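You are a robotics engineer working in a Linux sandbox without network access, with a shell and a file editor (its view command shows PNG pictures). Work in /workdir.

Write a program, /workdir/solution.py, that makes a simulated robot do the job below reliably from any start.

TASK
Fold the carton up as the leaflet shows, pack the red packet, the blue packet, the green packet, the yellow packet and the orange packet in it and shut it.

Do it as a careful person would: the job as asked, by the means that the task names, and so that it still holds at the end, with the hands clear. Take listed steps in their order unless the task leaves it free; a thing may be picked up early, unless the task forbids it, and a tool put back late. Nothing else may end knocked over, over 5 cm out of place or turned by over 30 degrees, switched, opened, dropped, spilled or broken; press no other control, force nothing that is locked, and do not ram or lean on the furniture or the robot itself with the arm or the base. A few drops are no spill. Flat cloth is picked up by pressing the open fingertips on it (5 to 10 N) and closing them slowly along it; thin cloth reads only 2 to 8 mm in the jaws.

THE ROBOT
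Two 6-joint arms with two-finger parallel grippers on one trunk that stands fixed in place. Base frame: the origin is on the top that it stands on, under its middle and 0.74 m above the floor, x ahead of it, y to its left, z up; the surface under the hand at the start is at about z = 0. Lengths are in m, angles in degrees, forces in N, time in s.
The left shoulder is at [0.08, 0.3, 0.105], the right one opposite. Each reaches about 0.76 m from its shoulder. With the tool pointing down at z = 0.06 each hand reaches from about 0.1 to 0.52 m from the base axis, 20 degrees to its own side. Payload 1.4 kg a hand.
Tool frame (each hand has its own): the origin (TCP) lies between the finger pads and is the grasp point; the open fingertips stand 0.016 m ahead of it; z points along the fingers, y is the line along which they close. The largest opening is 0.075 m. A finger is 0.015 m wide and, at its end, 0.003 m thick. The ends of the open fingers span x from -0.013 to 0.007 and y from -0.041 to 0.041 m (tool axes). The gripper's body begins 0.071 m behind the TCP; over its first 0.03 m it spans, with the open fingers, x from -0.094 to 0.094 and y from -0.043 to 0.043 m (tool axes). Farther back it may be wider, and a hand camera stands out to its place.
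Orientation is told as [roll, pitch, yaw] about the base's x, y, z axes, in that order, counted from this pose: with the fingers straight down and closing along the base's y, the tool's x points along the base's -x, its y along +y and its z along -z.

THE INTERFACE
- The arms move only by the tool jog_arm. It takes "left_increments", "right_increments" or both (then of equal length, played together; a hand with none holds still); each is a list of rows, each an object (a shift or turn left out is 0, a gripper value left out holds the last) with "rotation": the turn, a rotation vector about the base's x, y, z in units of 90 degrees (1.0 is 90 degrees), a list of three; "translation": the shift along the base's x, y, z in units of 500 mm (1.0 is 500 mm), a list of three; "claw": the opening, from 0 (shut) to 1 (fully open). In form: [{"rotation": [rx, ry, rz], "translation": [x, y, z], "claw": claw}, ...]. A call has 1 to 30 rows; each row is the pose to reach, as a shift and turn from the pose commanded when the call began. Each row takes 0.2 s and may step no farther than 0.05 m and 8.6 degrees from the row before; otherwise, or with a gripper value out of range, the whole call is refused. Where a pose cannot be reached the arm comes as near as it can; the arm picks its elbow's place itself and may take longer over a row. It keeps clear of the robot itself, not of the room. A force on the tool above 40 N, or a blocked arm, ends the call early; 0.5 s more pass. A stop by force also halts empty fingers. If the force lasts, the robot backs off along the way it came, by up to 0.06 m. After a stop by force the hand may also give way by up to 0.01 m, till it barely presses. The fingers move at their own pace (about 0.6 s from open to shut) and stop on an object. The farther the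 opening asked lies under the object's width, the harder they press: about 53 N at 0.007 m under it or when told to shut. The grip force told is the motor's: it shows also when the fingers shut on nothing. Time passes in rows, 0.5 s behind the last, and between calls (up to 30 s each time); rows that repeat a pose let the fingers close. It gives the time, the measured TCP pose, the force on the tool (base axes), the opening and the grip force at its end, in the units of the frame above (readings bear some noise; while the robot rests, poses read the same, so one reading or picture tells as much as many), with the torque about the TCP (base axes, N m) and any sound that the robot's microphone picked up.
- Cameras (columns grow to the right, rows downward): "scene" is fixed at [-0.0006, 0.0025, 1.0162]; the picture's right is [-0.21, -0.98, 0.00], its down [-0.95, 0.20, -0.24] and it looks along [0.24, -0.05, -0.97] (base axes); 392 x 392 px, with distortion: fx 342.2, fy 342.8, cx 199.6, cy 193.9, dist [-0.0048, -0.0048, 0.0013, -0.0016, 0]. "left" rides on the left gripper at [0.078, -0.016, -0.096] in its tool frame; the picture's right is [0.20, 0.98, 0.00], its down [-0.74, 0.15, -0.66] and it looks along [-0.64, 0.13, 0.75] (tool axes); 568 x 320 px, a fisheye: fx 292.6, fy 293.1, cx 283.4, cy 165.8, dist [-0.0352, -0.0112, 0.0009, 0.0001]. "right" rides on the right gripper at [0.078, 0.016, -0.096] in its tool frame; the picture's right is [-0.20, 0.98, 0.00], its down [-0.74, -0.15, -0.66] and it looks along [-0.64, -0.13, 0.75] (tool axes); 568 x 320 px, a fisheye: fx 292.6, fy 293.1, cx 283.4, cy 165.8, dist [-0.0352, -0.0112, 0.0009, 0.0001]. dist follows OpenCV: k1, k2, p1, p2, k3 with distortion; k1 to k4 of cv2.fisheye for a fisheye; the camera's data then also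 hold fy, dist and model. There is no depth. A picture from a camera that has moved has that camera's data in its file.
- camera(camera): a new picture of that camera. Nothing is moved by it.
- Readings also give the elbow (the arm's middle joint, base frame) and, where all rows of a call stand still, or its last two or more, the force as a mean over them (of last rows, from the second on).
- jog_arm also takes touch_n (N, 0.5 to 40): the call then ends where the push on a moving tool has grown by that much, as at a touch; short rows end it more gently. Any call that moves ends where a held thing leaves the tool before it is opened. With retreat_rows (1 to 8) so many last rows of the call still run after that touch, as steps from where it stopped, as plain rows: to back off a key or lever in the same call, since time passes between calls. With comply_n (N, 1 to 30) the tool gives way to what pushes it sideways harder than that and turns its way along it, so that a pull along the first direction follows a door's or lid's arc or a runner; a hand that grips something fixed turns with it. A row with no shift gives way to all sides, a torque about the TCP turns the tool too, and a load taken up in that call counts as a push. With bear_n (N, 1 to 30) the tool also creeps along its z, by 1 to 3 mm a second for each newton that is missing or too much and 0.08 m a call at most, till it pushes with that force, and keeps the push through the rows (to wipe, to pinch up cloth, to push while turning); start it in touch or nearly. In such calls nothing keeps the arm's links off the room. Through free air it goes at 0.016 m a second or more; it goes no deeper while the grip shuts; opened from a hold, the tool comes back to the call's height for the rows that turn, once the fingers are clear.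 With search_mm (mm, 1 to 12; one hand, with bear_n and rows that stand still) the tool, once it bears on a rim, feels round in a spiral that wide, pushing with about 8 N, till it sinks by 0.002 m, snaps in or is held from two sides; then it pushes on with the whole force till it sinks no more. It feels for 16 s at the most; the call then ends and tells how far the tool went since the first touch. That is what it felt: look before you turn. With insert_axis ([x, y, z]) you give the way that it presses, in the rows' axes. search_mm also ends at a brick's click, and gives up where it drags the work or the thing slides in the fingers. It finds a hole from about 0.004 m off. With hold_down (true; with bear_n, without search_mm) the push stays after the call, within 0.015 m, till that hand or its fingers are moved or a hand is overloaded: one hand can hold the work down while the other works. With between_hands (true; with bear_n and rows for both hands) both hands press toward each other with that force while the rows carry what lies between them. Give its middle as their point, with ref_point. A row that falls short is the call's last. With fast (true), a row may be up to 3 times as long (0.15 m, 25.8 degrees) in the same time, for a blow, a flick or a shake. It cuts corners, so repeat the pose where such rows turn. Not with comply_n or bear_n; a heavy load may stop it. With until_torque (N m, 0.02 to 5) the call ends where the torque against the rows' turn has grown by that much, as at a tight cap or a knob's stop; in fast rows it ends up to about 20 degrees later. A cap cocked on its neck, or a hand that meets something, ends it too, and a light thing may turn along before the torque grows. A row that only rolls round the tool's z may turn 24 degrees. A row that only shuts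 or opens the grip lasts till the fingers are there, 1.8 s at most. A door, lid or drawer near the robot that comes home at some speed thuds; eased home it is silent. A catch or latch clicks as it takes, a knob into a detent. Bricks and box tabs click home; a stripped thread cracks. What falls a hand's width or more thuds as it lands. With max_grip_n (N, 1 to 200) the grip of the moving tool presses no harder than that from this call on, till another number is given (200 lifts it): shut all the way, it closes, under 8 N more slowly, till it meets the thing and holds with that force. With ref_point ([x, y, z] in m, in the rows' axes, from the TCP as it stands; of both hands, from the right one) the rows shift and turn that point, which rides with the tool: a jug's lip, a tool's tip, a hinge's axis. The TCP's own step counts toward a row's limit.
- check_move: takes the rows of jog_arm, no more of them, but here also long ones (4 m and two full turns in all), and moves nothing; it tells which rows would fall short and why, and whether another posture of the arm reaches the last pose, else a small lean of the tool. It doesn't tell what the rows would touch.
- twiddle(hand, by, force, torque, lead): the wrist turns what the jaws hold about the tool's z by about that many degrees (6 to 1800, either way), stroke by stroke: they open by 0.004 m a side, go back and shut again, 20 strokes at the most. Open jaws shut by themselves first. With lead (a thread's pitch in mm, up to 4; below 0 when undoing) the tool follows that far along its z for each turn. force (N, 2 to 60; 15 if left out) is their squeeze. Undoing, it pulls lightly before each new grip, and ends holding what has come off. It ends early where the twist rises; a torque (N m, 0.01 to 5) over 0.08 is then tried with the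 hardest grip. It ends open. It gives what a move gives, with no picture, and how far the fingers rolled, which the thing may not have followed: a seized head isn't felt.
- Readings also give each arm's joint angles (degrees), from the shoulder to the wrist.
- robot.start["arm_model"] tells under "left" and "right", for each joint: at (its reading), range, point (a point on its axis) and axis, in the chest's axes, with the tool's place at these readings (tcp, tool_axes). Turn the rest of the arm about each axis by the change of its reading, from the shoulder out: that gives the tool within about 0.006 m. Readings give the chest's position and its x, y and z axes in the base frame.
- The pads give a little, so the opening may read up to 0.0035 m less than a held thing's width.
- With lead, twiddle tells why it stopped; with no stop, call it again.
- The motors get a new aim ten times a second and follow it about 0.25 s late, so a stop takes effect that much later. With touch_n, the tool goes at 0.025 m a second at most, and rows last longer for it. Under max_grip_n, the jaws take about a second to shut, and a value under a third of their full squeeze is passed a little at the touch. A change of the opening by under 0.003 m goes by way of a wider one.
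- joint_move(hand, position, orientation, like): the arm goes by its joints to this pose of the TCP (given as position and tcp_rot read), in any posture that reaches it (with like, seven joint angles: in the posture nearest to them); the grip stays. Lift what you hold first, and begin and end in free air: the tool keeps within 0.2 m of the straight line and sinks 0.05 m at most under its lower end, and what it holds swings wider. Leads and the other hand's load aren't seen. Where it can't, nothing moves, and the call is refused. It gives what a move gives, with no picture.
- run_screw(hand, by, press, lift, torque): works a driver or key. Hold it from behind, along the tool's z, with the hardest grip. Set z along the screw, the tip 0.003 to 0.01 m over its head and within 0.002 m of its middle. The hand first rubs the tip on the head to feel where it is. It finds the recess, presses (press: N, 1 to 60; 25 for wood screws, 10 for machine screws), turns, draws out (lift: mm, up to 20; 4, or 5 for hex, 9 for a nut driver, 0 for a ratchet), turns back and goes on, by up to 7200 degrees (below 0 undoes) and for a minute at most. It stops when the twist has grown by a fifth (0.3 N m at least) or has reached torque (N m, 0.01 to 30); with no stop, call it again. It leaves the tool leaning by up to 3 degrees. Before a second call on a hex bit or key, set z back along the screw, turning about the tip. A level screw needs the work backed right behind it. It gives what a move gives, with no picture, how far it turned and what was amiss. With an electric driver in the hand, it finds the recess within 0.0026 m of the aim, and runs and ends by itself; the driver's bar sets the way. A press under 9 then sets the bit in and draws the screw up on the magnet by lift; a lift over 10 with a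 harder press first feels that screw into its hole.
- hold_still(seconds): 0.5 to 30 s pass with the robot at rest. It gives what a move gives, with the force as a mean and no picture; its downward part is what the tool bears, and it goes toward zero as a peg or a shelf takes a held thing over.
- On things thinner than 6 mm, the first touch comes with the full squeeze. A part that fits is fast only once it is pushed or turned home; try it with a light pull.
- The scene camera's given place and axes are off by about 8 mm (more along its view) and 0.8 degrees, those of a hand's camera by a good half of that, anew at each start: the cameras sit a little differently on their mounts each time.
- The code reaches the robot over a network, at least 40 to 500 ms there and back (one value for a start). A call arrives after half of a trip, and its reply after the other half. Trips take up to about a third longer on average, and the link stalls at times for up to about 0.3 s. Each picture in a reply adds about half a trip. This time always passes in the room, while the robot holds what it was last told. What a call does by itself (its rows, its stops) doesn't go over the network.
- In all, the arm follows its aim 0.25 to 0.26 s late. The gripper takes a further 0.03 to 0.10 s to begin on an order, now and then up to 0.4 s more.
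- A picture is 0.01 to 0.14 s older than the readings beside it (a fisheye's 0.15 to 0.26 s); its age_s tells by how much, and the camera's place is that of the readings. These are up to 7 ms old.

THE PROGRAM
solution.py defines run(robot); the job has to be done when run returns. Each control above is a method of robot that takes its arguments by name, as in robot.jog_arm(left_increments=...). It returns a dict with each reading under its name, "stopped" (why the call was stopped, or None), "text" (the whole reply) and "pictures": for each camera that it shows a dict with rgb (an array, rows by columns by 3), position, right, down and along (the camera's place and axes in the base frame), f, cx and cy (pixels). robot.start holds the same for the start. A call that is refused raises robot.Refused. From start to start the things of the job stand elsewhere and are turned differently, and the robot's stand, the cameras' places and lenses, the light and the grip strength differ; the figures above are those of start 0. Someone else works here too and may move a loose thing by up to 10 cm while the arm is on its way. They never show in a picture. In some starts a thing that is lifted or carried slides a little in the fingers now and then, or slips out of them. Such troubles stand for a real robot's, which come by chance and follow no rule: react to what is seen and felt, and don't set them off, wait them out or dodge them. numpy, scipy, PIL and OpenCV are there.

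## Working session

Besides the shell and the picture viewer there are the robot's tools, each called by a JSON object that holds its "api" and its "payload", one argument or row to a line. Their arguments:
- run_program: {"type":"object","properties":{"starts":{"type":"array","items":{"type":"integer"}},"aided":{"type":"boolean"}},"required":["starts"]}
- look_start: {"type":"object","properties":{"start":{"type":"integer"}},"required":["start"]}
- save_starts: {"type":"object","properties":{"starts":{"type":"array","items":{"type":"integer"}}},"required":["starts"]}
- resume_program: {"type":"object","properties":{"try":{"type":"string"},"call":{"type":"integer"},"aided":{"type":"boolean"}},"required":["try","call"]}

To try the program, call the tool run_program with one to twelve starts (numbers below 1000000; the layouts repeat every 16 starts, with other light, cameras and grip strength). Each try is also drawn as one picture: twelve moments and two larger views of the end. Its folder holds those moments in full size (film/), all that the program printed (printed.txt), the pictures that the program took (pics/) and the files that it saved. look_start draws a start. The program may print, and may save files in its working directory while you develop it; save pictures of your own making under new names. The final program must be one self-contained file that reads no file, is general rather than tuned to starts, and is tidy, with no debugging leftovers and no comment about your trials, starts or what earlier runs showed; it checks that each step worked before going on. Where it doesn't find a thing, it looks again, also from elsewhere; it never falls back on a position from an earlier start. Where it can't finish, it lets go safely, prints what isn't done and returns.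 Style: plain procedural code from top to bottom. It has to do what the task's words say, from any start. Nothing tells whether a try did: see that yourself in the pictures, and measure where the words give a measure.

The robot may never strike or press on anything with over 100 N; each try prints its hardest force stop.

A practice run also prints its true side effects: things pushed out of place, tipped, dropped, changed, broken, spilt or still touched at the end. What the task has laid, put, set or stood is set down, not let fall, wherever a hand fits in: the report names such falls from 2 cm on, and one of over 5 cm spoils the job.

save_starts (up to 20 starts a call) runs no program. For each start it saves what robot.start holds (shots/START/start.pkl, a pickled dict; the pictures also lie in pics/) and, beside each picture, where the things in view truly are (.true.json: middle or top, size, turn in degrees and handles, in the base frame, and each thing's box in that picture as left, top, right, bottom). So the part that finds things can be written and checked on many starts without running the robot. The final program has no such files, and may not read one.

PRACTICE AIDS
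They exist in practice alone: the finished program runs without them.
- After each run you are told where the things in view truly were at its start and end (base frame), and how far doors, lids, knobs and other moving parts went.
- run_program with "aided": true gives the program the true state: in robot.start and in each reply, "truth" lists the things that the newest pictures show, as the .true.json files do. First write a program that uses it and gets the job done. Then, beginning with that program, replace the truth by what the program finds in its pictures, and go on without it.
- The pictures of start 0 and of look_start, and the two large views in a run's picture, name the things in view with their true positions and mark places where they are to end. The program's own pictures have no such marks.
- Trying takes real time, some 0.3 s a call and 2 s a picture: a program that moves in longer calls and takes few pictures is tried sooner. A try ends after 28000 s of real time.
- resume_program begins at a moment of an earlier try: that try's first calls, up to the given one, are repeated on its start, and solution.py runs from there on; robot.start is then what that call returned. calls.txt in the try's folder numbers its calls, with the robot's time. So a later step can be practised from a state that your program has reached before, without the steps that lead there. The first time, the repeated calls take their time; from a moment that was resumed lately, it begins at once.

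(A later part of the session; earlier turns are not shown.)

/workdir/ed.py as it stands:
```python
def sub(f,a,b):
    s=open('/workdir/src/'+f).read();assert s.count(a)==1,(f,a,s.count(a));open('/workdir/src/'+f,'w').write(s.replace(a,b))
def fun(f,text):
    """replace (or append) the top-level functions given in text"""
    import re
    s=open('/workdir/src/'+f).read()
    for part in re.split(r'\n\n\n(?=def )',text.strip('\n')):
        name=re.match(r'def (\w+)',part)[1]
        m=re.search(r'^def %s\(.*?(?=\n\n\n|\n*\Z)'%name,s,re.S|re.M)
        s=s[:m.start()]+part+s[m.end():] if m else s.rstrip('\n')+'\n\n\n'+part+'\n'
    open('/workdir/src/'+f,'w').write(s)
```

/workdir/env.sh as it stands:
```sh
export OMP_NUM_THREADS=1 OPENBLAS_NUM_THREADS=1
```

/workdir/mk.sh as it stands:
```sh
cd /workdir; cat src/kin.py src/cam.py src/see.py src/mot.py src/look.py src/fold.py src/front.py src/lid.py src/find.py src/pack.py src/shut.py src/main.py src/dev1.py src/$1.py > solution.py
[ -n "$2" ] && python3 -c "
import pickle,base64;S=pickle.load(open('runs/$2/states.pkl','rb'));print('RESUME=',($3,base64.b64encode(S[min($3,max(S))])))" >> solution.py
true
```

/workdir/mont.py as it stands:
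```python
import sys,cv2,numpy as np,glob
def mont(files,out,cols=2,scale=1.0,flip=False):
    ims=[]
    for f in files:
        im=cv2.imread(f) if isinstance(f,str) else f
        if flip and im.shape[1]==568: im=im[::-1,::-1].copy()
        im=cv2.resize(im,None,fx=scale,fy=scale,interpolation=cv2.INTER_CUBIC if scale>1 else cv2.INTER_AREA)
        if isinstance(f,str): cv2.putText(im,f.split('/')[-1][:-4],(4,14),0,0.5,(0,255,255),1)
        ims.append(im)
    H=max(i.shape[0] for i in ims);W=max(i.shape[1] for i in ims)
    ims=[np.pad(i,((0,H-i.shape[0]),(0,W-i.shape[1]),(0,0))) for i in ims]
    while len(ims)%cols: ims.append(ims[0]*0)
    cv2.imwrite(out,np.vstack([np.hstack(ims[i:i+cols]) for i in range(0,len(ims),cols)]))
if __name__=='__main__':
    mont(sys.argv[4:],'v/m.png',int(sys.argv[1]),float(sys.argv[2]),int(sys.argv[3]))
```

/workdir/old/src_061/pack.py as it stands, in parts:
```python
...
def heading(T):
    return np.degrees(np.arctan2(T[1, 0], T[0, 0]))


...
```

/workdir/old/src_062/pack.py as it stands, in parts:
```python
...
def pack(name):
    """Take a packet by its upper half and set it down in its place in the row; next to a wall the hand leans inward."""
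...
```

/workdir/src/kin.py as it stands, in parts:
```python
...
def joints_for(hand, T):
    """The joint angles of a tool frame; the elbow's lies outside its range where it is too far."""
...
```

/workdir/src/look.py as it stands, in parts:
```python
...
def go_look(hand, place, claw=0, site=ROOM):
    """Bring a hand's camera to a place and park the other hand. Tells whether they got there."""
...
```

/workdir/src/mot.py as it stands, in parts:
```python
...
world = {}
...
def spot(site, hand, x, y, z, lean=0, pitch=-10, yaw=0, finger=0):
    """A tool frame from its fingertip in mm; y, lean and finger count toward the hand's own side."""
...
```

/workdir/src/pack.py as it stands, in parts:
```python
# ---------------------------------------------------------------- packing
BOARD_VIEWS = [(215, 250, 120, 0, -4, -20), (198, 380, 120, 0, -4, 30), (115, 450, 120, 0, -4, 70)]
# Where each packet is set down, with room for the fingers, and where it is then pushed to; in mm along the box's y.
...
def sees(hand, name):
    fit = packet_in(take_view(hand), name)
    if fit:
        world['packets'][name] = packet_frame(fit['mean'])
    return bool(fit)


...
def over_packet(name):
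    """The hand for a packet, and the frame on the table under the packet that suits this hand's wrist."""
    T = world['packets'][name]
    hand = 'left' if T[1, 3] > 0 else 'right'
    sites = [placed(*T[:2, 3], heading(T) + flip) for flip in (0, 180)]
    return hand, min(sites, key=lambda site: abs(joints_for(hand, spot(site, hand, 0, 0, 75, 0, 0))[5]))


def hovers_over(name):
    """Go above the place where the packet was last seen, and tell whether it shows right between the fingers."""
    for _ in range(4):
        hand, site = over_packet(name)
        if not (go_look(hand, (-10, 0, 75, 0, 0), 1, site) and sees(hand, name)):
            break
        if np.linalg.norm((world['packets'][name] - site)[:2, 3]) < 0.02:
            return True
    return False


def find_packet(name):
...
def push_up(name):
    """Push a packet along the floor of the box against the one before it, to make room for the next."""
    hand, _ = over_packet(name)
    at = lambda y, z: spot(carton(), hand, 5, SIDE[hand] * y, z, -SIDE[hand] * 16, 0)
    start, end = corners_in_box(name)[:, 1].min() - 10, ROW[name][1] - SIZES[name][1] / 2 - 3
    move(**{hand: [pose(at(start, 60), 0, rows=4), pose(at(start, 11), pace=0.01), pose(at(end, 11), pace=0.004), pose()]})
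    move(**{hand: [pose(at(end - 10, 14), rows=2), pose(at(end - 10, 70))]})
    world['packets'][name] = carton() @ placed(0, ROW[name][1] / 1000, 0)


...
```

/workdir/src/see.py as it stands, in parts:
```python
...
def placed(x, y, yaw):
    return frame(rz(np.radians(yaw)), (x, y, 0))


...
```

```bash
cd /workdir && awk '/green/{f=1} f' /tmp/l4.txt | cut -c1-150 | sed -n 14,40p; head -4 /tmp/l13.txt | cut -c1-200; grep -B6 -A3 "PEAK 85" /tmp/l11.txt | cut -c1-150; grep -h -A1 "turn_box" runs/062_start{16,21}/notes.txt | grep turn_box | sed 's/red=.*|/|/' | cut -c1-170
```

```text
      l_tip:green packet 6
49 carry | l 5,-15,37 e1,-1,1 f1,-1,8 w28/0
      l_tip:green packet 6
50 carry | l 5,-15,13 e1,-1,4 f1,-2,10 w28/0
      l_tip:green packet 9
51 put_in | l 5,-15,10 e1,-1,1 f1,-1,8 w37/0
      l_tip:green packet 13
52 put_in | l 3,-13,74 e0,1,-1 f0,1,-8 w37/0
    green [ -3. -14.  13.]
   ! 54 jog_arm PEAK 85 N
   ! 54 jog_arm NEAR -52 l_j518 r_j417
   ! 55 jog_arm PEAK 46 N
   ! 55 jog_arm NEAR -52 l_j518 r_j417
55 push_up | r 59,-26,38 e56,-15,27 f4,-56,6 w0/0
      r_plate:l_j518 19 l_brk:r_j518 26 r_j:l_j518 58 l_brk:r_j417 53 r_brk:l_brk19 40
   ! 56 jog_arm PEAK 50 N
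   ! 56 jog_arm NEAR -45 l_j518 r_j620
56 push_up | r 38,-45,67 e34,-24,-3 f12,-35,-15 w0/0
      l_brk:r_j417 49 r_j:l_j518 36 r_brk:l_brk19 26
   ! 57 jog_arm PEAK 63 N
   ! 57 jog_arm NEAR -42 l_j518 r_j518
    green [ -5. -14.  13.]
    green [ -5. -14.  13.]
   ! 59 jog_arm PEAK 123 N
   ! 59 jog_arm NEAR -48 l_fore16 r_j417
   ! 60 jog_arm PEAK 66 N
   ! 60 jog_arm NEAR -41 l_fore16 r_j417
2 turn_box box=269,20,1,-85,0 B=22 F=90 I=99 LB=88 LF=90 LW=88 LS=90 P=60 RB=88 RF=90 RW=88 RS=90 T=80 | l 0,94,30 e1,-1,0 f2,3,7 w2/0 | r 304,-36,159 e1,-1,-1 f5,4,8 w75/0
      l_tip:LS 14
4 turn_box box=199,18,1,1,0 | l -2,90,74 e1,1,-1 f1,1,-7 w23/0
      l_tip:LS 149 l_fin:LS 53
193 turn_box box=274,20,2,253,0 B=25 LS=90 | l 4,95,38 e0,1,8 f1,-1,5 w2/53 | r 296,76,160 e0,0,0 f-3,-1,-2 w53/0
195 turn_box box=200,-8,2,-1,0 B=26 LS=92 | l -5,85,74 e1,0,-1 f1,1,-2 w23/0
302 turn_box box=202,-6,2,1,0 LS=91 | r 53,-280,160 e0,0,0 f0,2,-2 w75/0
304 turn_box box=273,21,2,-84,0 LS=90 | l 1,89,74 e-1,0,-1 f0,0,-2 w22/0
203 turn_box box=263,20,2,252,0 B=24 LW=90 LS=90 | l -3,105,36 e0,0,6 f1,-1,5 w2/53 | r 291,92,160 e0,0,0 f-2,-1,1 w52/0
205 turn_box box=187,-12,2,-1,0 LS=91 | l 8,88,75 e1,-1,0 f1,0,-2 w23/0
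312 turn_box box=188,-8,2,0,0 | r 73,-278,161 e1,-1,1 f0,2,-2 w75/0
314 turn_box box=262,16,2,-84,0 LS=90 | l -1,101,75 e1,1,0 f-1,0,-2 w22/0
```

```bash
cd /workdir && . ./env.sh && python3 - <<'E'
from ed import *
import re
s=open('src/pack.py').read()
s=re.sub(r'def over_packet.*?\n\n\n','''def under_packet(hand, name):
    """The frame on the table under a packet, turned the way that suits this hand's wrist."""
    T = world['packets'][name]
    sites = [placed(*T[:2, 3], heading(T) + flip) for flip in (0, 180)]
    return min(sites, key=lambda site: abs(joints_for(hand, spot(site, hand, 0, 0, 75, 0, 0))[5]))


''',s,flags=re.S)
open('src/pack.py','w').write(s)
fun('pack.py','''def hovers_over(name):
    """Bring the nearer hand above the place where the packet was last seen, and tell whether it shows between the fingers."""
    world['packer'] = hand = 'left' if world['packets'][name][1, 3] > 0 else 'right'
    for _ in range(4):
        site = under_packet(hand, name)
        if not (go_look(hand, (-10, 0, 75, 0, 0), 1, site) and sees(hand, name)):
            break
        if np.linalg.norm((world['packets'][name] - site)[:2, 3]) < 0.02:
            return True
    return False
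''')
sub('pack.py',"    hand, site = over_packet(name)\n","    hand = world['packer']\n    site = under_packet(hand, name)\n")
sub('pack.py',"    hand, _ = over_packet(name)\n","    hand = world['packer']\n")
sub('pack.py',"(115, 450, 120, 0, -4, 70)","(125, 455, 115, 0, -4, 70)")
E
python3 t50.py 5 | cut -c1-150|head -1; for lay in 0 4 11 13; do (MUTE='tip:base' timeout 500 python3 local.py "world['free side']=0.01*($lay%3-1);[pack_packet(n) for n in SIZES];[sees(0,n) for n in SIZES]" "dict(lay=$lay,box=(0.265,0.02,-85),fold=dict(LS=89,RS=89,LF=90,RF=90,LB=88,RB=88,F=89,T=80,I=99,B=27,L=1,P=60,LW=88,RW=88),mu=.9,noise=.3,seed=$lay)" 'xx' > /tmp/l$lay.txt 2>&1 &) ; done; sleep 70; for l in 0 4 11 13; do tail -n 6 /tmp/l$l.txt | tr -d '\n'; echo; grep -h "PRINT\|NEAR\|PEAK" /tmp/l$l.txt | head -5; done; awk '/yellow/{f=1} f' /tmp/l4.txt | cut -c1-120 | head -42
```

```text
('(125, 455, 115, 0, -4, 70)', 'go_look', 84, 'left') joint 3 at 86 margins 1.7 2.7 2.9 median 4.8
    red [-15.  68.  13.]    blue [-17.  40.  12.]    green [-13.  12.  13.]    yellow [-17. -17.  12.]    orange [  4. -63.  12.]192 s in 49 s
   ! 2 jog_arm PEAK 39 N
    red [-15.  64.  13.]    blue [-17.  36.  12.]    green [-13.   9.  13.]    yellow [-10. -20.  12.]    orange [  4. -62.  12.]199 s in 49 s
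   ! 3 jog_arm PEAK 41 N
    red [-15.  63.  13.]    blue [-12.  37.  12.]    green [-10.   9.  13.]    yellow [ -9. -18.  12.]    orange [  2. -59.  11.]189 s in 45 s
   ! 3 jog_arm PEAK 47 N
    red [-15.  67.  13.]    blue [-17.  37.  12.]    green [-13.  10.  13.]    yellow [ -7. -19.  12.]    orange [  9. -62.  12.]211 s in 52 s
    yellow [ 186. -300.   18.]
    yellow [ 185. -301.   18.]
59 feel_top | r 184,-303,34 e0,0,1 f1,2,8 w0/0
60 feel_top | r 184,-303,28 e0,0,1 f1,2,8 w0/0
61 feel_top | r 185,-303,26 e0,0,5 f3,1,11 w0/0
      r_tip:yellow packet 2
62 put_in | r 185,-303,17 e0,0,1 f1,1,8 w45/0
      r_tip:yellow packet 2
63 put_in | r 185,-303,17 e0,0,1 f1,1,8 w24/0
      r_tip:yellow packet 9
64 carry | r 185,-303,71 e0,0,-1 f-1,1,-8 w24/0
      r_tip:yellow packet 9
65 carry box=191,6,1,1,0 | r 2,-39,72 e-1,1,0 f-7,-13,-6 w24/0
      r_tip:yellow packet 6
67 carry | r 4,-40,35 e-1,0,0 f-1,2,7 w24/0
      r_tip:yellow packet 6
68 carry | r 5,-41,11 e0,-1,4 f0,3,10 w24/0
      r_tip:yellow packet 13
69 put_in | r 5,-41,8 e0,-1,0 f-1,1,7 w33/0
      r_tip:yellow packet 27
70 put_in | r 6,-40,75 e1,0,0 f-2,0,-7 w33/0
    yellow [  2. -40.  12.]
72 push_up box=190,6,1,2,0 | r 4,-37,11 e-1,-1,0 f-7,-11,0 w0/0
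      r_tip:yellow packet 1
73 push_up | r 6,-46,69 e1,0,-1 f-2,2,-8 w0/0
    yellow [ -0. -22.  12.]
    orange [ 108. -354.   18.]
    orange [ 107. -354.   17.]
77 feel_top box=190,7,1,2,0 | r 107,-354,37 e0,0,1 f1,2,8 w0/0
78 feel_top | r 107,-354,31 e0,0,1 f1,2,8 w0/0
79 feel_top | r 106,-354,25 e-1,0,2 f1,2,9 w0/0
      r_tip:orange packet 2
80 feel_top | r 106,-354,25 e-1,0,7 f3,0,14 w0/0
      r_tip:orange packet 4
81 put_in | r 107,-354,16 e0,0,1 f0,1,8 w45/0
      r_tip:orange packet 4
82 put_in | r 107,-354,16 e0,0,1 f0,1,8 w24/0
      r_tip:orange packet 13
83 carry | r 107,-354,71 e0,0,-1 f0,1,-8 w24/0
      r_tip:orange packet 9
84 carry | r 4,-62,72 e-1,1,0 f-7,-12,-6 w24/0
      r_tip:orange packet 6
```

```bash
cd /workdir && . ./env.sh && grep -E "^    (red|blue|green)|box=" /tmp/l4.txt | cut -c1-40 | tr '\n' ';'; MUTE='tip:base' timeout 500 python3 local.py "world['free side']=0;pack_packet('red');sees(0,'red');rest(30);sees(0,'red');pack_packet('blue');sees(0,'red')" "dict(lay=4,box=(0.195,0.0,0),fold=dict(LS=89,RS=89,LF=90,RF=90,LB=88,RB=88,F=89,T=80,I=99,B=27,L=1,P=60,LW=88,RW=88),mu=.9,noise=0,seed=4)" 'xx' | grep -E "^    (red|blue)"
```

```text
2 turn_box box=264,19,1,-85,0 B=22 F=90 ;4 turn_box box=190,4,1,1,0 | l 8,95,74 e;    red [ 78. 284.  19.];    red [ 78. 284.  19.];    red [ 4. 59. 13.];    blue [148. 241.  18.];    blue [148. 241.  18.];    blue [-1. 11. 12.];36 push_up box=191,5,1,1,0 | l 6,14,11 e;    blue [-2. 30. 12.];    green [184. 314.  19.];    green [184. 314.  19.];    green [ -3. -14.  13.];    green [-5.  6. 13.];65 carry box=191,6,1,1,0 | r 2,-39,72 e-;72 push_up box=190,6,1,2,0 | r 4,-37,11 ;77 feel_top box=190,7,1,2,0 | r 107,-354;    red [-15.  64.  13.];    blue [-17.  36.  12.];    green [-13.   9.  13.];    red [ 71.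 289.  19.]
    red [ 71. 289.  19.]
    red [ 6. 60. 13.]
    red [ 6. 60. 13.]
    red [ 3. 60. 13.]
    blue [142. 246.  18.]
    blue [142. 246.  18.]
    blue [ 5. 14. 12.]
    blue [ 5. 31. 12.]
    red [ 0. 59. 13.]
```

```bash
cd /workdir && sh mk.sh e0
```

```text
(no output)
```

{"api": "run_program", "payload": {
  "starts": [20,22,27,29,30,34,35,44],
  "aided": true
}}

```text
start 20: the program ran to its end; ended at 871 s after 358 calls; force stops 0; side effects: none; picture: runs/063_start20/film.png
truly, at the start (base frame, m): carton middle [0.143, -0.053, 0.002], turned -91.0 degrees; red packet middle [0.266, 0.289, 0.019], turned 107.0 degrees; carton inside top [0.145, -0.053, 0.003], turned -91.0 degrees; blue packet middle [0.336, 0.247, 0.018], turned 107.0 degrees; green packet middle [0.371, 0.321, 0.019], turned 107.0 degrees; yellow packet middle [0.381, -0.293, 0.018], turned -82.0 degrees; orange packet middle [0.308, -0.344, 0.018], turned -82.0 degrees; right order board middle [0.345, -0.319, 0.005], turned -172.0 degrees; left order board middle [0.327, 0.276, 0.005], turned 17.0 degrees; carton right lid wing middle [0.316, -0.166, 0.002], turned to 0.0 degrees (shut 90.0, open 0.0); carton right back ear middle [0.229, -0.174, 0.002], turned to 0.0 degrees (shut 90.0, open 0.0); carton lid flap middle [0.396, -0.059, 0.002], turned to 0.0 degrees (shut 90.0, open 0.0); carton lid middle [0.316, -0.057, 0.002], turned to -0.0 degrees (shut 90.0, open 0.0); carton left lid wing middle [0.322, 0.051, 0.002], turned to 0.0 degrees (shut 90.0, open 0.0); orange t-shirt middle [0.411, 0.579, 0.035], its own corners (two of the hem, then the upper outer ends) [[0.383, 0.545, 0.006], [0.394, 0.603, 0.005], [0.379, 0.665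, 0.005], [0.448, 0.531, 0.005]], the middle of its top edge [0.427, 0.635, 0.026], 20% lying open; carton left back ear middle [0.234, 0.064, 0.002], turned to 0.0 degrees (shut 90.0, open 0.0)
truly, at the end (base frame, m): left order board middle [0.327, 0.276, 0.005], turned 17.0 degrees; right order board middle [0.345, -0.319, 0.005], turned -172.0 degrees; carton wall top middle [0.262, 0.089, 0.047], turned to 78.4 degrees (shut 90.0, open 0.0); carton front wall middle [0.262, 0.092, 0.024], turned to 89.5 degrees (shut 90.0, open 0.0); carton inner wall middle [0.263, 0.085, 0.026], turned to 100.5 degrees (shut 90.0, open 0.0); carton back wall middle [0.279, -0.041, 0.024], turned to 87.3 degrees (shut 90.0, open 0.0); carton lid middle [0.271, 0.019, 0.044], turned to 94.9 degrees (shut 90.0, open 0.0); carton left side middle [0.366, 0.038, 0.024], turned to 90.4 degrees (shut 90.0, open 0.0); carton right side middle [0.174, 0.013, 0.024], turned to 89.6 degrees (shut 90.0, open 0.0); carton right lid wing middle [0.179, 0.009, 0.027], turned to 88.6 degrees (shut 90.0, open 0.0); orange t-shirt middle [0.411, 0.579, 0.035], its own corners (two of the hem, then the upper outer ends) [[0.383, 0.545, 0.006], [0.394, 0.603, 0.005], [0.379, 0.665, 0.005], [0.448, 0.531, 0.005]], the middle of its top edge [0.427, 0.635, 0.026], 20% lying open; blue washing tub middle [0.4, 0.58, 0.035], turned -90.0 degrees; dish cloth middle [0.116, 0.594, 0.0], its own corners [[-0.011, 0.724, 0.001], [-0.016, 0.475, 0.001], [0.237, 0.468, 0.001], [0.241, 0.717, 0.001]], 100% lying open
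truly, parts that move: carton right lid wing turns from 90 (shut) to 0 (open) degrees: 0 at the start, 0 to 154.6 on the way, 88.6 at the end; carton right back ear turns from 90 (shut) to 0 (open) degrees: 0 at the start, -29.7 to 153.7 on the way, 89.6 at the end; carton lid flap turns from 90 (shut) to 0 (open) degrees: 0 at the start, -17.8 to 117 on the way, 84.8 at the end; carton lid turns from 90 (shut) to 0 (open) degrees: -0 at the start, -0.9 to 94.9 on the way, 94.9 at the end; carton left lid wing turns from 90 (shut) to 0 (open) degrees: 0 at the start, 0 to 158.3 on the way, 90.8 at the end; carton left back ear turns from 90 (shut) to 0 (open) degrees: 0 at the start, -58.8 to 153.5 on the way, 90.2 at the end; carton left side turns from 90 (shut) to 0 (open) degrees: 0 at the start, 0 to 154.8 on the way, 90.4 at the end; carton left front ear turns from 90 (shut) to 0 (open) degrees: -0 at the start, -58.8 to 154 on the way, 89.6 at the end

start 22: the program ran to its end; ended at 711 s after 294 calls; force stops 0; side effects: none; picture: runs/063_start22/film.png
truly, at the start (base frame, m): carton middle [0.171, -0.059, 0.002], turned -94.0 degrees; red packet middle [0.337, 0.302, 0.019], turned -28.0 degrees; carton inside top [0.173, -0.06, 0.003], turned -94.0 degrees; blue packet middle [0.259, 0.282, 0.018], turned -28.0 degrees; green packet middle [0.285, 0.205, 0.019], turned -28.0 degrees; yellow packet middle [0.287, -0.288, 0.018], turned 12.0 degrees; orange packet middle [0.343, -0.358, 0.018], turned 12.0 degrees; right order board middle [0.315, -0.323, 0.005], turned -78.0 degrees; left order board middle [0.285, 0.268, 0.005], turned -118.0 degrees; carton right lid wing middle [0.338, -0.181, 0.002], turned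 to 0.0 degrees (shut 90.0, open 0.0); carton right back ear middle [0.25, -0.185, 0.002], turned to 0.0 degrees (shut 90.0, open 0.0); carton lid flap middle [0.423, -0.079, 0.002], turned to 0.0 degrees (shut 90.0, open 0.0); carton lid middle [0.344, -0.073, 0.002], turned to -0.0 degrees (shut 90.0, open 0.0); carton left lid wing middle [0.355, 0.036, 0.002], turned to 0.0 degrees (shut 90.0, open 0.0); carton right side middle [0.162, -0.178, 0.002], turned to 0.0 degrees (shut 90.0, open 0.0); carton back wall middle [0.26, -0.066, 0.002], turned to -0.0 degrees (shut 90.0, open 0.0)
truly, at the end (base frame, m): carton middle [0.196, -0.012, 0.002], turned -90.0 degrees; red packet middle [0.198, 0.05, 0.013], turned -1.0 degrees; carton inside top [0.197, -0.012, 0.003], turned -90.0 degrees; blue packet middle [0.197, 0.024, 0.012], turned -1.0 degrees; green packet middle [0.194, -0.012, 0.013], turned 1.0 degrees; yellow packet middle [0.286, -0.292, 0.018], turned 10.0 degrees; orange packet middle [0.343, -0.358, 0.018], turned 12.0 degrees; left order board middle [0.285, 0.268, 0.005], turned -118.0 degrees; right order board middle [0.315, -0.323, 0.005], turned -78.0 degrees; carton right lid wing middle [0.355, -0.104, 0.061], turned to 89.7 degrees (shut 90.0, open 0.0); carton right side middle [0.195, -0.109, 0.024], turned to 88.8 degrees (shut 90.0, open 0.0); carton right back ear middle [0.259, -0.083, 0.024], turned to 87.7 degrees (shut 90.0, open 0.0); carton left side middle [0.196, 0.085, 0.024], turned to 89.1 degrees (shut 90.0, open 0.0); carton left lid wing middle [0.356, 0.08, 0.061], turned to 90.0 degrees (shut 90.0, open 0.0); carton left back ear middle [0.26, 0.06, 0.024], turned to 88.3 degrees (shut 90.0, open 0.0); carton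 lid middle [0.36, -0.012, 0.044], turned to -1.1 degrees (shut 90.0, open 0.0)
truly, parts that move: carton right lid wing turns from 90 (shut) to 0 (open) degrees: 0 at the start, 0 to 156.5 on the way, 89.7 at the end; carton right back ear turns from 90 (shut) to 0 (open) degrees: 0 at the start, -29.2 to 153.3 on the way, 87.7 at the end; carton lid flap turns from 90 (shut) to 0 (open) degrees: 0 at the start, -17.7 to 108 on the way, 58.4 at the end; carton lid turns from 90 (shut) to 0 (open) degrees: -0 at the start, -1.1 to 12.4 on the way, -1.1 at the end; carton left lid wing turns from 90 (shut) to 0 (open) degrees: 0 at the start, 0 to 156.9 on the way, 90 at the end; carton right side turns from 90 (shut) to 0 (open) degrees: 0 at the start, 0 to 147.1 on the way, 88.8 at the end; carton back wall turns from 90 (shut) to 0 (open) degrees: -0 at the start, -0.8 to 40.8 on the way, 24.3 at the end; carton left side turns from 90 (shut) to 0 (open) degrees: 0 at the start, 0 to 147.7 on the way, 89.1 at the end

start 27: the program ran to its end; ended at 860 s after 369 calls; force stops 0; side effects: none; picture: runs/063_start27/film.png
truly, at the start (base frame, m): carton middle [0.194, -0.05, 0.002], turned -86.0 degrees; red packet middle [0.275, 0.243, 0.019], turned 123.0 degrees; carton inside top [0.195, -0.049, 0.003], turned -86.0 degrees; blue packet middle [0.354, 0.223, 0.018], turned 123.0 degrees; green packet middle [0.367, 0.304, 0.019], turned 123.0 degrees; yellow packet middle [0.346, -0.395, 0.018], turned -164.0 degrees; orange packet middle [0.286, -0.329, 0.018], turned -164.0 degrees; left order board middle [0.338, 0.248, 0.005], turned 33.0 degrees; right order board middle [0.316, -0.362, 0.005], turned 106.0 degrees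; carton right lid wing middle [0.376, -0.147, 0.002], turned to 0.0 degrees (shut 90.0, open 0.0); carton right back ear middle [0.29, -0.163, 0.002], turned to 0.0 degrees (shut 90.0, open 0.0); carton left lid wing middle [0.363, 0.07, 0.002], turned to 0.0 degrees (shut 90.0, open 0.0); carton right side middle [0.201, -0.168, 0.002], turned to 0.0 degrees (shut 90.0, open 0.0); carton left back ear middle [0.275, 0.075, 0.002], turned to 0.0 degrees (shut 90.0, open 0.0); carton leaflet middle [0.64, -0.144, 0.133], turned -87.0 degrees; carton lid middle [0.367, -0.039, 0.002], turned to -0.0 degrees (shut 90.0, open 0.0)
truly, at the end (base frame, m): carton inside top [0.273, 0.016, 0.003], turned -173.0 degrees; left order board middle [0.338, 0.249, 0.005], turned 33.0 degrees; right order board middle [0.316, -0.362, 0.005], turned 106.0 degrees; carton wall top middle [0.265, 0.081, 0.047], turned to 81.4 degrees (shut 90.0, open 0.0); carton front wall middle [0.265, 0.084, 0.024], turned to 89.4 degrees (shut 90.0, open 0.0); carton inner wall middle [0.265, 0.077, 0.025], turned to 97.6 degrees (shut 90.0, open 0.0); carton back wall middle [0.281, -0.049, 0.024], turned to 87.4 degrees (shut 90.0, open 0.0); carton lid middle [0.274, 0.011, 0.043], turned to 95.7 degrees (shut 90.0, open 0.0); carton left side middle [0.368, 0.03, 0.024], turned to 90.4 degrees (shut 90.0, open 0.0); carton right side middle [0.177, 0.006, 0.024], turned to 89.7 degrees (shut 90.0, open 0.0); carton right lid wing middle [0.182, 0.001, 0.026], turned to 88.6 degrees (shut 90.0, open 0.0); orange t-shirt middle [0.411, 0.579, 0.035], its own corners (two of the hem, then the upper outer ends) [[0.383, 0.545, 0.006], [0.394, 0.603, 0.005], [0.379, 0.665, 0.005], [0.448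, 0.531, 0.005]], the middle of its top edge [0.427, 0.635, 0.026], 20% lying open; blue washing tub middle [0.4, 0.58, 0.035], turned -90.0 degrees; dish cloth middle [0.116, 0.594, 0.0], its own corners [[-0.011, 0.724, 0.001], [-0.016, 0.475, 0.001], [0.237, 0.468, 0.001], [0.241, 0.717, 0.001]], 100% lying open; carton leaflet middle [0.64, -0.144, 0.133], turned -87.0 degrees
truly, parts that move: carton right lid wing turns from 90 (shut) to 0 (open) degrees: 0 at the start, 0 to 155.6 on the way, 88.6 at the end; carton right back ear turns from 90 (shut) to 0 (open) degrees: 0 at the start, -28.9 to 152.8 on the way, 89.6 at the end; carton left lid wing turns from 90 (shut) to 0 (open) degrees: 0 at the start, 0 to 156.4 on the way, 89.7 at the end; carton right side turns from 90 (shut) to 0 (open) degrees: 0 at the start, 0 to 147 on the way, 89.7 at the end; carton left back ear turns from 90 (shut) to 0 (open) degrees: 0 at the start, -27.9 to 152.8 on the way, 89.4 at the end; carton lid turns from 90 (shut) to 0 (open) degrees: -0 at the start, -0.8 to 95.7 on the way, 95.7 at the end; carton left side turns from 90 (shut) to 0 (open) degrees: 0 at the start, 0 to 146.7 on the way, 90.4 at the end; carton left front ear turns from 90 (shut) to 0 (open) degrees: -0 at the start, -27.9 to 153.5 on the way, 89.6 at the end

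start 29: the program ran to its end; ended at 976 s after 373 calls; force stops 0; side effects: none; picture: runs/063_start29/film.png
truly, at the start (base frame, m): carton middle [0.177, -0.131, 0.002], turned -98.0 degrees; red packet middle [0.413, 0.19, 0.019], turned -113.0 degrees; carton inside top [0.179, -0.131, 0.003], turned -98.0 degrees; blue packet middle [0.386, 0.267, 0.018], turned -113.0 degrees; green packet middle [0.312, 0.233, 0.019], turned -113.0 degrees; yellow packet middle [0.203, -0.433, 0.018], turned 74.0 degrees; orange packet middle [0.291, -0.418, 0.018], turned 74.0 degrees; left order board middle [0.374, 0.239, 0.005], turned 157.0 degrees; right order board middle [0.247, -0.425, 0.005], turned -16.0 degrees; carton right back ear middle [0.25, -0.26, 0.002], turned to 0.0 degrees (shut 90.0, open 0.0); carton right side middle [0.162, -0.249, 0.002], turned to 0.0 degrees (shut 90.0, open 0.0); orange t-shirt middle [0.411, 0.579, 0.035], its own corners (two of the hem, then the upper outer ends) [[0.383, 0.545, 0.006], [0.394, 0.603, 0.005], [0.379, 0.665, 0.005], [0.448, 0.531, 0.005]], the middle of its top edge [0.427, 0.635, 0.026], 20% lying open; blue washing tub middle [0.4, 0.58, 0.035], turned -90.0 degrees; carton right lid wing middle [0.338, -0.261, 0.002], turned to 0.0 degrees (shut 90.0, open 0.0); carton right front ear middle [0.071, -0.237, 0.002], turned to -0.0 degrees (shut 90.0, open 0.0); carton left back ear middle [0.281, -0.024, 0.002], turned to 0.0 degrees (shut 90.0, open 0.0)
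truly, at the end (base frame, m): left order board middle [0.375, 0.243, 0.005], turned 158.0 degrees; right order board middle [0.247, -0.425, 0.005], turned -16.0 degrees; carton wall top middle [0.261, 0.088, 0.047], turned to 80.5 degrees (shut 90.0, open 0.0); carton front wall middle [0.261, 0.092, 0.024], turned to 89.4 degrees (shut 90.0, open 0.0); carton inner wall middle [0.262, 0.085, 0.026], turned to 98.5 degrees (shut 90.0, open 0.0); carton back wall middle [0.276, -0.042, 0.024], turned to 87.4 degrees (shut 90.0, open 0.0); carton lid middle [0.269, 0.018, 0.044], turned to 95.4 degrees (shut 90.0, open 0.0); carton left side middle [0.364, 0.036, 0.024], turned to 90.8 degrees (shut 90.0, open 0.0); carton right side middle [0.173, 0.014, 0.024], turned to 89.7 degrees (shut 90.0, open 0.0); carton right lid wing middle [0.177, 0.01, 0.027], turned to 87.6 degrees (shut 90.0, open 0.0); orange t-shirt middle [0.411, 0.579, 0.035], its own corners (two of the hem, then the upper outer ends) [[0.383, 0.545, 0.006], [0.394, 0.603, 0.005], [0.379, 0.665, 0.005], [0.448, 0.531, 0.005]], the middle of its top edge [0.427, 0.635, 0.026], 20% lying open; blue washing tub middle [0.4, 0.58, 0.035], turned -90.0 degrees; dish cloth middle [0.116, 0.594, 0.0], its own corners [[-0.011, 0.724, 0.001], [-0.016, 0.475, 0.001], [0.237, 0.468, 0.001], [0.241, 0.717, 0.001]], 100% lying open
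truly, parts that move: carton right back ear turns from 90 (shut) to 0 (open) degrees: 0 at the start, -29.1 to 153.1 on the way, 89.4 at the end; carton right side turns from 90 (shut) to 0 (open) degrees: 0 at the start, 0 to 147 on the way, 89.7 at the end; carton right lid wing turns from 90 (shut) to 0 (open) degrees: 0 at the start, 0 to 149.5 on the way, 87.6 at the end; carton right front ear turns from 90 (shut) to 0 (open) degrees: -0 at the start, -29.2 to 152.8 on the way, 89.6 at the end; carton left back ear turns from 90 (shut) to 0 (open) degrees: 0 at the start, -35 to 153.4 on the way, 89.5 at the end; carton left side turns from 90 (shut) to 0 (open) degrees: 0 at the start, 0 to 148.4 on the way, 90.8 at the end; carton left front ear turns from 90 (shut) to 0 (open) degrees: -0 at the start, -35.1 to 149.5 on the way, 89.6 at the end; carton back wall turns from 90 (shut) to 0 (open) degrees: -0 at the start, -0.8 to 90.6 on the way, 87.4 at the end

start 30: the program ran to its end; ended at 852 s after 367 calls; force stops 0; side effects: none; picture: runs/063_start30/film.png
truly, at the start (base frame, m): carton middle [0.174, 0.03, 0.002], turned -79.0 degrees; red packet middle [0.285, 0.284, 0.019], turned -143.0 degrees; blue packet middle [0.299, 0.364, 0.018], turned -143.0 degrees; green packet middle [0.218, 0.371, 0.019], turned -143.0 degrees; yellow packet middle [0.359, -0.34, 0.018], turned 177.0 degrees; orange packet middle [0.323, -0.258, 0.018], turned 177.0 degrees; right order board middle [0.341, -0.299, 0.005], turned 87.0 degrees; left order board middle [0.276, 0.346, 0.005], turned 127.0 degrees; carton left lid wing middle [0.325, 0.172, 0.002], turned to 0.0 degrees (shut 90.0, open 0.0); carton left back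 ear middle [0.237, 0.165, 0.002], turned to 0.0 degrees (shut 90.0, open 0.0); carton lid flap middle [0.421, 0.081, 0.002], turned to 0.0 degrees (shut 90.0, open 0.0); carton leaflet middle [0.6, 0.142, 0.133], turned -80.0 degrees; carton lid middle [0.343, 0.065, 0.002], turned to -0.0 degrees (shut 90.0, open 0.0); carton right back ear middle [0.284, -0.069, 0.002], turned to 0.0 degrees (shut 90.0, open 0.0); carton right lid wing middle [0.368, -0.041, 0.002], turned to 0.0 degrees (shut 90.0, open 0.0); carton back wall middle [0.261, 0.048, 0.002], turned to -0.0 degrees (shut 90.0, open 0.0)
truly, at the end (base frame, m): left order board middle [0.276, 0.346, 0.005], turned 127.0 degrees; right order board middle [0.341, -0.299, 0.005], turned 87.0 degrees; carton wall top middle [0.249, 0.084, 0.047], turned to 81.1 degrees (shut 90.0, open 0.0); carton front wall middle [0.249, 0.087, 0.024], turned to 89.4 degrees (shut 90.0, open 0.0); carton inner wall middle [0.25, 0.08, 0.025], turned to 97.9 degrees (shut 90.0, open 0.0); carton back wall middle [0.267, -0.046, 0.024], turned to 87.4 degrees (shut 90.0, open 0.0); carton lid middle [0.259, 0.014, 0.043], turned to 95.7 degrees (shut 90.0, open 0.0); carton left side middle [0.353, 0.034, 0.024], turned to 90.3 degrees (shut 90.0, open 0.0); carton right side middle [0.162, 0.007, 0.024], turned to 89.8 degrees (shut 90.0, open 0.0); carton right lid wing middle [0.167, 0.003, 0.026], turned to 88.7 degrees (shut 90.0, open 0.0); carton leaflet middle [0.6, 0.142, 0.133], turned -80.0 degrees; orange t-shirt middle [0.411, 0.679, 0.035], its own corners (two of the hem, then the upper outer ends) [[0.383, 0.645, 0.006], [0.394, 0.703, 0.005], [0.379, 0.765, 0.005], [0.448, 0.631, 0.005]], the middle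 of its top edge [0.429, 0.733, 0.026], 20% lying open
truly, parts that move: carton left lid wing turns from 90 (shut) to 0 (open) degrees: 0 at the start, 0 to 158 on the way, 90.8 at the end; carton left back ear turns from 90 (shut) to 0 (open) degrees: 0 at the start, -44.7 to 153 on the way, 89.4 at the end; carton lid flap turns from 90 (shut) to 0 (open) degrees: 0 at the start, -20.5 to 111.1 on the way, 83.9 at the end; carton lid turns from 90 (shut) to 0 (open) degrees: -0 at the start, -1.3 to 95.7 on the way, 95.7 at the end; carton right back ear turns from 90 (shut) to 0 (open) degrees: 0 at the start, -34.4 to 153.1 on the way, 89.6 at the end; carton right lid wing turns from 90 (shut) to 0 (open) degrees: 0 at the start, 0 to 155.1 on the way, 88.7 at the end; carton back wall turns from 90 (shut) to 0 (open) degrees: -0 at the start, -0.9 to 90.6 on the way, 87.4 at the end; carton left side turns from 90 (shut) to 0 (open) degrees: 0 at the start, 0 to 150.7 on the way, 90.3 at the end

start 34: the program ran to its end; ended at 1128 s after 447 calls; force stops 0; side effects: none; picture: runs/063_start34/film.png
truly, at the start (base frame, m): carton middle [0.186, -0.055, 0.002], turned -77.0 degrees; red packet middle [0.377, 0.264, 0.019], turned -55.0 degrees; blue packet middle [0.298, 0.282, 0.018], turned -55.0 degrees; green packet middle [0.287, 0.201, 0.019], turned -55.0 degrees; yellow packet middle [0.268, -0.389, 0.018], turned 110.0 degrees; orange packet middle [0.33, -0.324, 0.018], turned 110.0 degrees; left order board middle [0.315, 0.257, 0.005], turned -145.0 degrees; right order board middle [0.299, -0.357, 0.005], turned 20.0 degrees; carton right lid wing middle [0.382, -0.122, 0.002], turned to 0.0 degrees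 (shut 90.0, open 0.0); carton right back ear middle [0.299, -0.152, 0.002], turned to 0.0 degrees (shut 90.0, open 0.0); carton left lid wing middle [0.334, 0.09, 0.002], turned to 0.0 degrees (shut 90.0, open 0.0); carton right side middle [0.212, -0.171, 0.002], turned to 0.0 degrees (shut 90.0, open 0.0); carton leaflet middle [0.577, -0.096, 0.133], turned -92.0 degrees; carton left back ear middle [0.246, 0.08, 0.002], turned to 0.0 degrees (shut 90.0, open 0.0); orange t-shirt middle [0.411, 0.579, 0.035], its own corners (two of the hem, then the upper outer ends) [[0.383, 0.545, 0.006], [0.394, 0.603, 0.005], [0.379, 0.665, 0.005], [0.448, 0.531, 0.005]], the middle of its top edge [0.427, 0.635, 0.026], 20% lying open; carton lid middle [0.355, -0.017, 0.002], turned to -0.0 degrees (shut 90.0, open 0.0)
truly, at the end (base frame, m): carton middle [0.264, 0.071, 0.002], turned -177.0 degrees; red packet middle [0.327, 0.067, 0.013], turned -86.0 degrees; carton inside top [0.264, 0.07, 0.003], turned -177.0 degrees; blue packet middle [0.299, 0.062, 0.012], turned -86.0 degrees; green packet middle [0.261, 0.061, 0.013], turned -87.0 degrees; yellow packet middle [0.234, 0.065, 0.012], turned 93.0 degrees; orange packet middle [0.194, 0.062, 0.012], turned 95.0 degrees; left order board middle [0.316, 0.281, 0.005], turned -146.0 degrees; right order board middle [0.299, -0.357, 0.005], turned 20.0 degrees; carton wall top middle [0.261, 0.135, 0.047], turned to 77.8 degrees (shut 90.0, open 0.0); carton front wall middle [0.26, 0.138, 0.024], turned to 89.5 degrees (shut 90.0, open 0.0); carton inner wall middle [0.261, 0.131, 0.026], turned to 101.1 degrees (shut 90.0, open 0.0); carton lid flap middle [0.271, -0.05, 0.166], turned to 61.4 degrees (shut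 90.0, open 0.0); carton lid middle [0.271, -0.044, 0.094], turned to 22.9 degrees (shut 90.0, open 0.0); carton right lid wing middle [0.172, -0.035, 0.102], turned to 70.0 degrees (shut 90.0, open 0.0); carton right side middle [0.167, 0.066, 0.024], turned to 88.4 degrees (shut 90.0, open 0.0)
truly, parts that move: carton right lid wing turns from 90 (shut) to 0 (open) degrees: 0 at the start, 0 to 140.2 on the way, 70 at the end; carton right back ear turns from 90 (shut) to 0 (open) degrees: 0 at the start, -28.1 to 151.6 on the way, 87.4 at the end; carton left lid wing turns from 90 (shut) to 0 (open) degrees: 0 at the start, 0 to 158.8 on the way, 88.9 at the end; carton right side turns from 90 (shut) to 0 (open) degrees: 0 at the start, 0 to 146.8 on the way, 88.4 at the end; carton left back ear turns from 90 (shut) to 0 (open) degrees: 0 at the start, -32.3 to 153.1 on the way, 95.6 at the end; carton lid turns from 90 (shut) to 0 (open) degrees: -0 at the start, -0.7 to 43.5 on the way, 22.9 at the end; carton left side turns from 90 (shut) to 0 (open) degrees: 0 at the start, 0 to 147.8 on the way, 89.5 at the end; carton left front ear turns from 90 (shut) to 0 (open) degrees: -0 at the start, -32.3 to 154.1 on the way, 89.6 at the end

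start 35: the program ran to its end; ended at 840 s after 355 calls; force stops 0; side effects: none; picture: runs/063_start35/film.png
truly, at the start (base frame, m): carton middle [0.185, 0.024, 0.002], turned -78.0 degrees; red packet middle [0.404, 0.298, 0.019], turned -106.0 degrees; carton inside top [0.186, 0.024, 0.003], turned -78.0 degrees; blue packet middle [0.368, 0.371, 0.018], turned -106.0 degrees; green packet middle [0.298, 0.329, 0.019], turned -106.0 degrees; yellow packet middle [0.288, -0.279, 0.018], turned -33.0 degrees; orange packet middle [0.277, -0.368, 0.018], turned -33.0 degrees; left order board middle [0.36, 0.342, 0.005], turned 164.0 degrees; right order board middle [0.282, -0.324, 0.005], turned -123.0 degrees; carton left lid wing middle [0.334, 0.167, 0.002], turned to 0.0 degrees (shut 90.0, open 0.0); carton left back ear middle [0.247, 0.159, 0.002], turned to 0.0 degrees (shut 90.0, open 0.0); carton lid flap middle [0.432, 0.076, 0.002], turned to 0.0 degrees (shut 90.0, open 0.0); carton lid middle [0.354, 0.06, 0.002], turned to -0.0 degrees (shut 90.0, open 0.0); carton right back ear middle [0.296, -0.074, 0.002], turned to 0.0 degrees (shut 90.0, open 0.0); carton right lid wing middle [0.379, -0.046, 0.002], turned to 0.0 degrees (shut 90.0, open 0.0); carton right side middle [0.209, -0.093, 0.002], turned to 0.0 degrees (shut 90.0, open 0.0)
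truly, at the end (base frame, m): right order board middle [0.282, -0.324, 0.005], turned -123.0 degrees; left order board middle [0.36, 0.342, 0.005], turned 164.0 degrees; carton wall top middle [0.272, 0.083, 0.047], turned to 82.4 degrees (shut 90.0, open 0.0); carton front wall middle [0.271, 0.087, 0.024], turned to 89.4 degrees (shut 90.0, open 0.0); carton inner wall middle [0.272, 0.08, 0.025], turned to 96.6 degrees (shut 90.0, open 0.0); carton back wall middle [0.288, -0.047, 0.024], turned to 87.4 degrees (shut 90.0, open 0.0); carton lid middle [0.28, 0.013, 0.043], turned to 95.7 degrees (shut 90.0, open 0.0); carton left side middle [0.375, 0.032, 0.024], turned to 90.2 degrees (shut 90.0, open 0.0); carton right side middle [0.184, 0.008, 0.024], turned to 89.7 degrees (shut 90.0, open 0.0); carton right lid wing middle [0.189, 0.004, 0.026], turned to 89.1 degrees (shut 90.0, open 0.0); orange t-shirt middle [0.411, 0.679, 0.035], its own corners (two of the hem, then the upper outer ends) [[0.383, 0.645, 0.006], [0.394, 0.703, 0.005], [0.379, 0.765, 0.005], [0.448, 0.631, 0.005]], the middle of its top edge [0.427, 0.735, 0.026], 20% lying open; carton leaflet middle [0.635, -0.063, 0.133], turned -95.0 degrees; blue washing tub middle [0.4, 0.68, 0.035], turned -90.0 degrees
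truly, parts that move: carton left lid wing turns from 90 (shut) to 0 (open) degrees: 0 at the start, 0 to 156.6 on the way, 90.1 at the end; carton left back ear turns from 90 (shut) to 0 (open) degrees: 0 at the start, -29.1 to 152.4 on the way, 89.5 at the end; carton lid flap turns from 90 (shut) to 0 (open) degrees: 0 at the start, -20.3 to 115.4 on the way, 83.9 at the end; carton lid turns from 90 (shut) to 0 (open) degrees: -0 at the start, -0.6 to 95.7 on the way, 95.7 at the end; carton right back ear turns from 90 (shut) to 0 (open) degrees: 0 at the start, -35.8 to 153.1 on the way, 89.6 at the end; carton right lid wing turns from 90 (shut) to 0 (open) degrees: 0 at the start, 0 to 155.9 on the way, 89.1 at the end; carton right side turns from 90 (shut) to 0 (open) degrees: 0 at the start, 0 to 148.6 on the way, 89.7 at the end; carton left side turns from 90 (shut) to 0 (open) degrees: 0 at the start, 0 to 147 on the way, 90.2 at the end

start 44: the program ran to its end; ended at 938 s after 414 calls; force stops 3, the hardest at 51 N; side effects: none; picture: runs/063_start44/film.png
truly, at the start (base frame, m): carton middle [0.163, 0.011, 0.002], turned -101.0 degrees; red packet middle [0.307, 0.41, 0.019], turned -23.0 degrees; carton inside top [0.165, 0.01, 0.003], turned -101.0 degrees; blue packet middle [0.231, 0.383, 0.018], turned -23.0 degrees; green packet middle [0.264, 0.309, 0.019], turned -23.0 degrees; yellow packet middle [0.248, -0.343, 0.018], turned 118.0 degrees; orange packet middle [0.299, -0.27, 0.018], turned 118.0 degrees; right order board middle [0.273, -0.306, 0.005], turned 28.0 degrees; left order board middle [0.258, 0.371, 0.005], turned -113.0 degrees; carton right lid wing middle [0.317, -0.128, 0.002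], turned to 0.0 degrees (shut 90.0, open 0.0); carton left lid wing middle [0.356, 0.085, 0.002], turned to 0.0 degrees (shut 90.0, open 0.0); carton left back ear middle [0.272, 0.111, 0.002], turned to 0.0 degrees (shut 90.0, open 0.0); carton right back ear middle [0.229, -0.122, 0.002], turned to 0.0 degrees (shut 90.0, open 0.0); carton lid flap middle [0.412, -0.035, 0.002], turned to 0.0 degrees (shut 90.0, open 0.0); carton left side middle [0.185, 0.128, 0.002], turned to 0.0 degrees (shut 90.0, open 0.0); carton leaflet middle [0.562, -0.045, 0.133], turned -100.0 degrees
truly, at the end (base frame, m): right order board middle [0.273, -0.306, 0.005], turned 28.0 degrees; left order board middle [0.258, 0.372, 0.005], turned -113.0 degrees; carton wall top middle [0.264, 0.09, 0.047], turned to 80.3 degrees (shut 90.0, open 0.0); carton front wall middle [0.264, 0.094, 0.024], turned to 89.4 degrees (shut 90.0, open 0.0); carton inner wall middle [0.264, 0.087, 0.026], turned to 98.7 degrees (shut 90.0, open 0.0); carton back wall middle [0.277, -0.04, 0.024], turned to 87.4 degrees (shut 90.0, open 0.0); carton lid middle [0.271, 0.02, 0.043], turned to 95.7 degrees (shut 90.0, open 0.0); carton left side middle [0.366, 0.036, 0.024], turned to 90.2 degrees (shut 90.0, open 0.0); carton right side middle [0.174, 0.018, 0.024], turned to 89.8 degrees (shut 90.0, open 0.0); carton right lid wing middle [0.179, 0.013, 0.026], turned to 88.5 degrees (shut 90.0, open 0.0); carton leaflet middle [0.563, -0.045, 0.133], turned -100.0 degrees; orange t-shirt middle [0.411, 0.679, 0.035], its own corners (two of the hem, then the upper outer ends) [[0.383, 0.645, 0.006], [0.394, 0.703, 0.005], [0.379, 0.765, 0.005], [0.448, 0.631, 0.005]], the middle of its top edge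 [0.427, 0.735, 0.026], 20% lying open; blue washing tub middle [0.4, 0.68, 0.035], turned -90.0 degrees
truly, parts that move: carton right lid wing turns from 90 (shut) to 0 (open) degrees: 0 at the start, 0 to 155 on the way, 88.5 at the end; carton left lid wing turns from 90 (shut) to 0 (open) degrees: 0 at the start, 0 to 155.2 on the way, 88.9 at the end; carton left back ear turns from 90 (shut) to 0 (open) degrees: 0 at the start, -45.1 to 150.1 on the way, 89.4 at the end; carton right back ear turns from 90 (shut) to 0 (open) degrees: 0 at the start, -33.5 to 151.6 on the way, 89.6 at the end; carton lid flap turns from 90 (shut) to 0 (open) degrees: 0 at the start, -20.2 to 119.5 on the way, 83.9 at the end; carton left side turns from 90 (shut) to 0 (open) degrees: 0 at the start, 0 to 150.9 on the way, 90.2 at the end; carton left front ear turns from 90 (shut) to 0 (open) degrees: -0 at the start, -45.1 to 151.8 on the way, 89.6 at the end; carton back wall turns from 90 (shut) to 0 (open) degrees: -0 at the start, -0.9 to 90.6 on the way, 87.4 at the end
```

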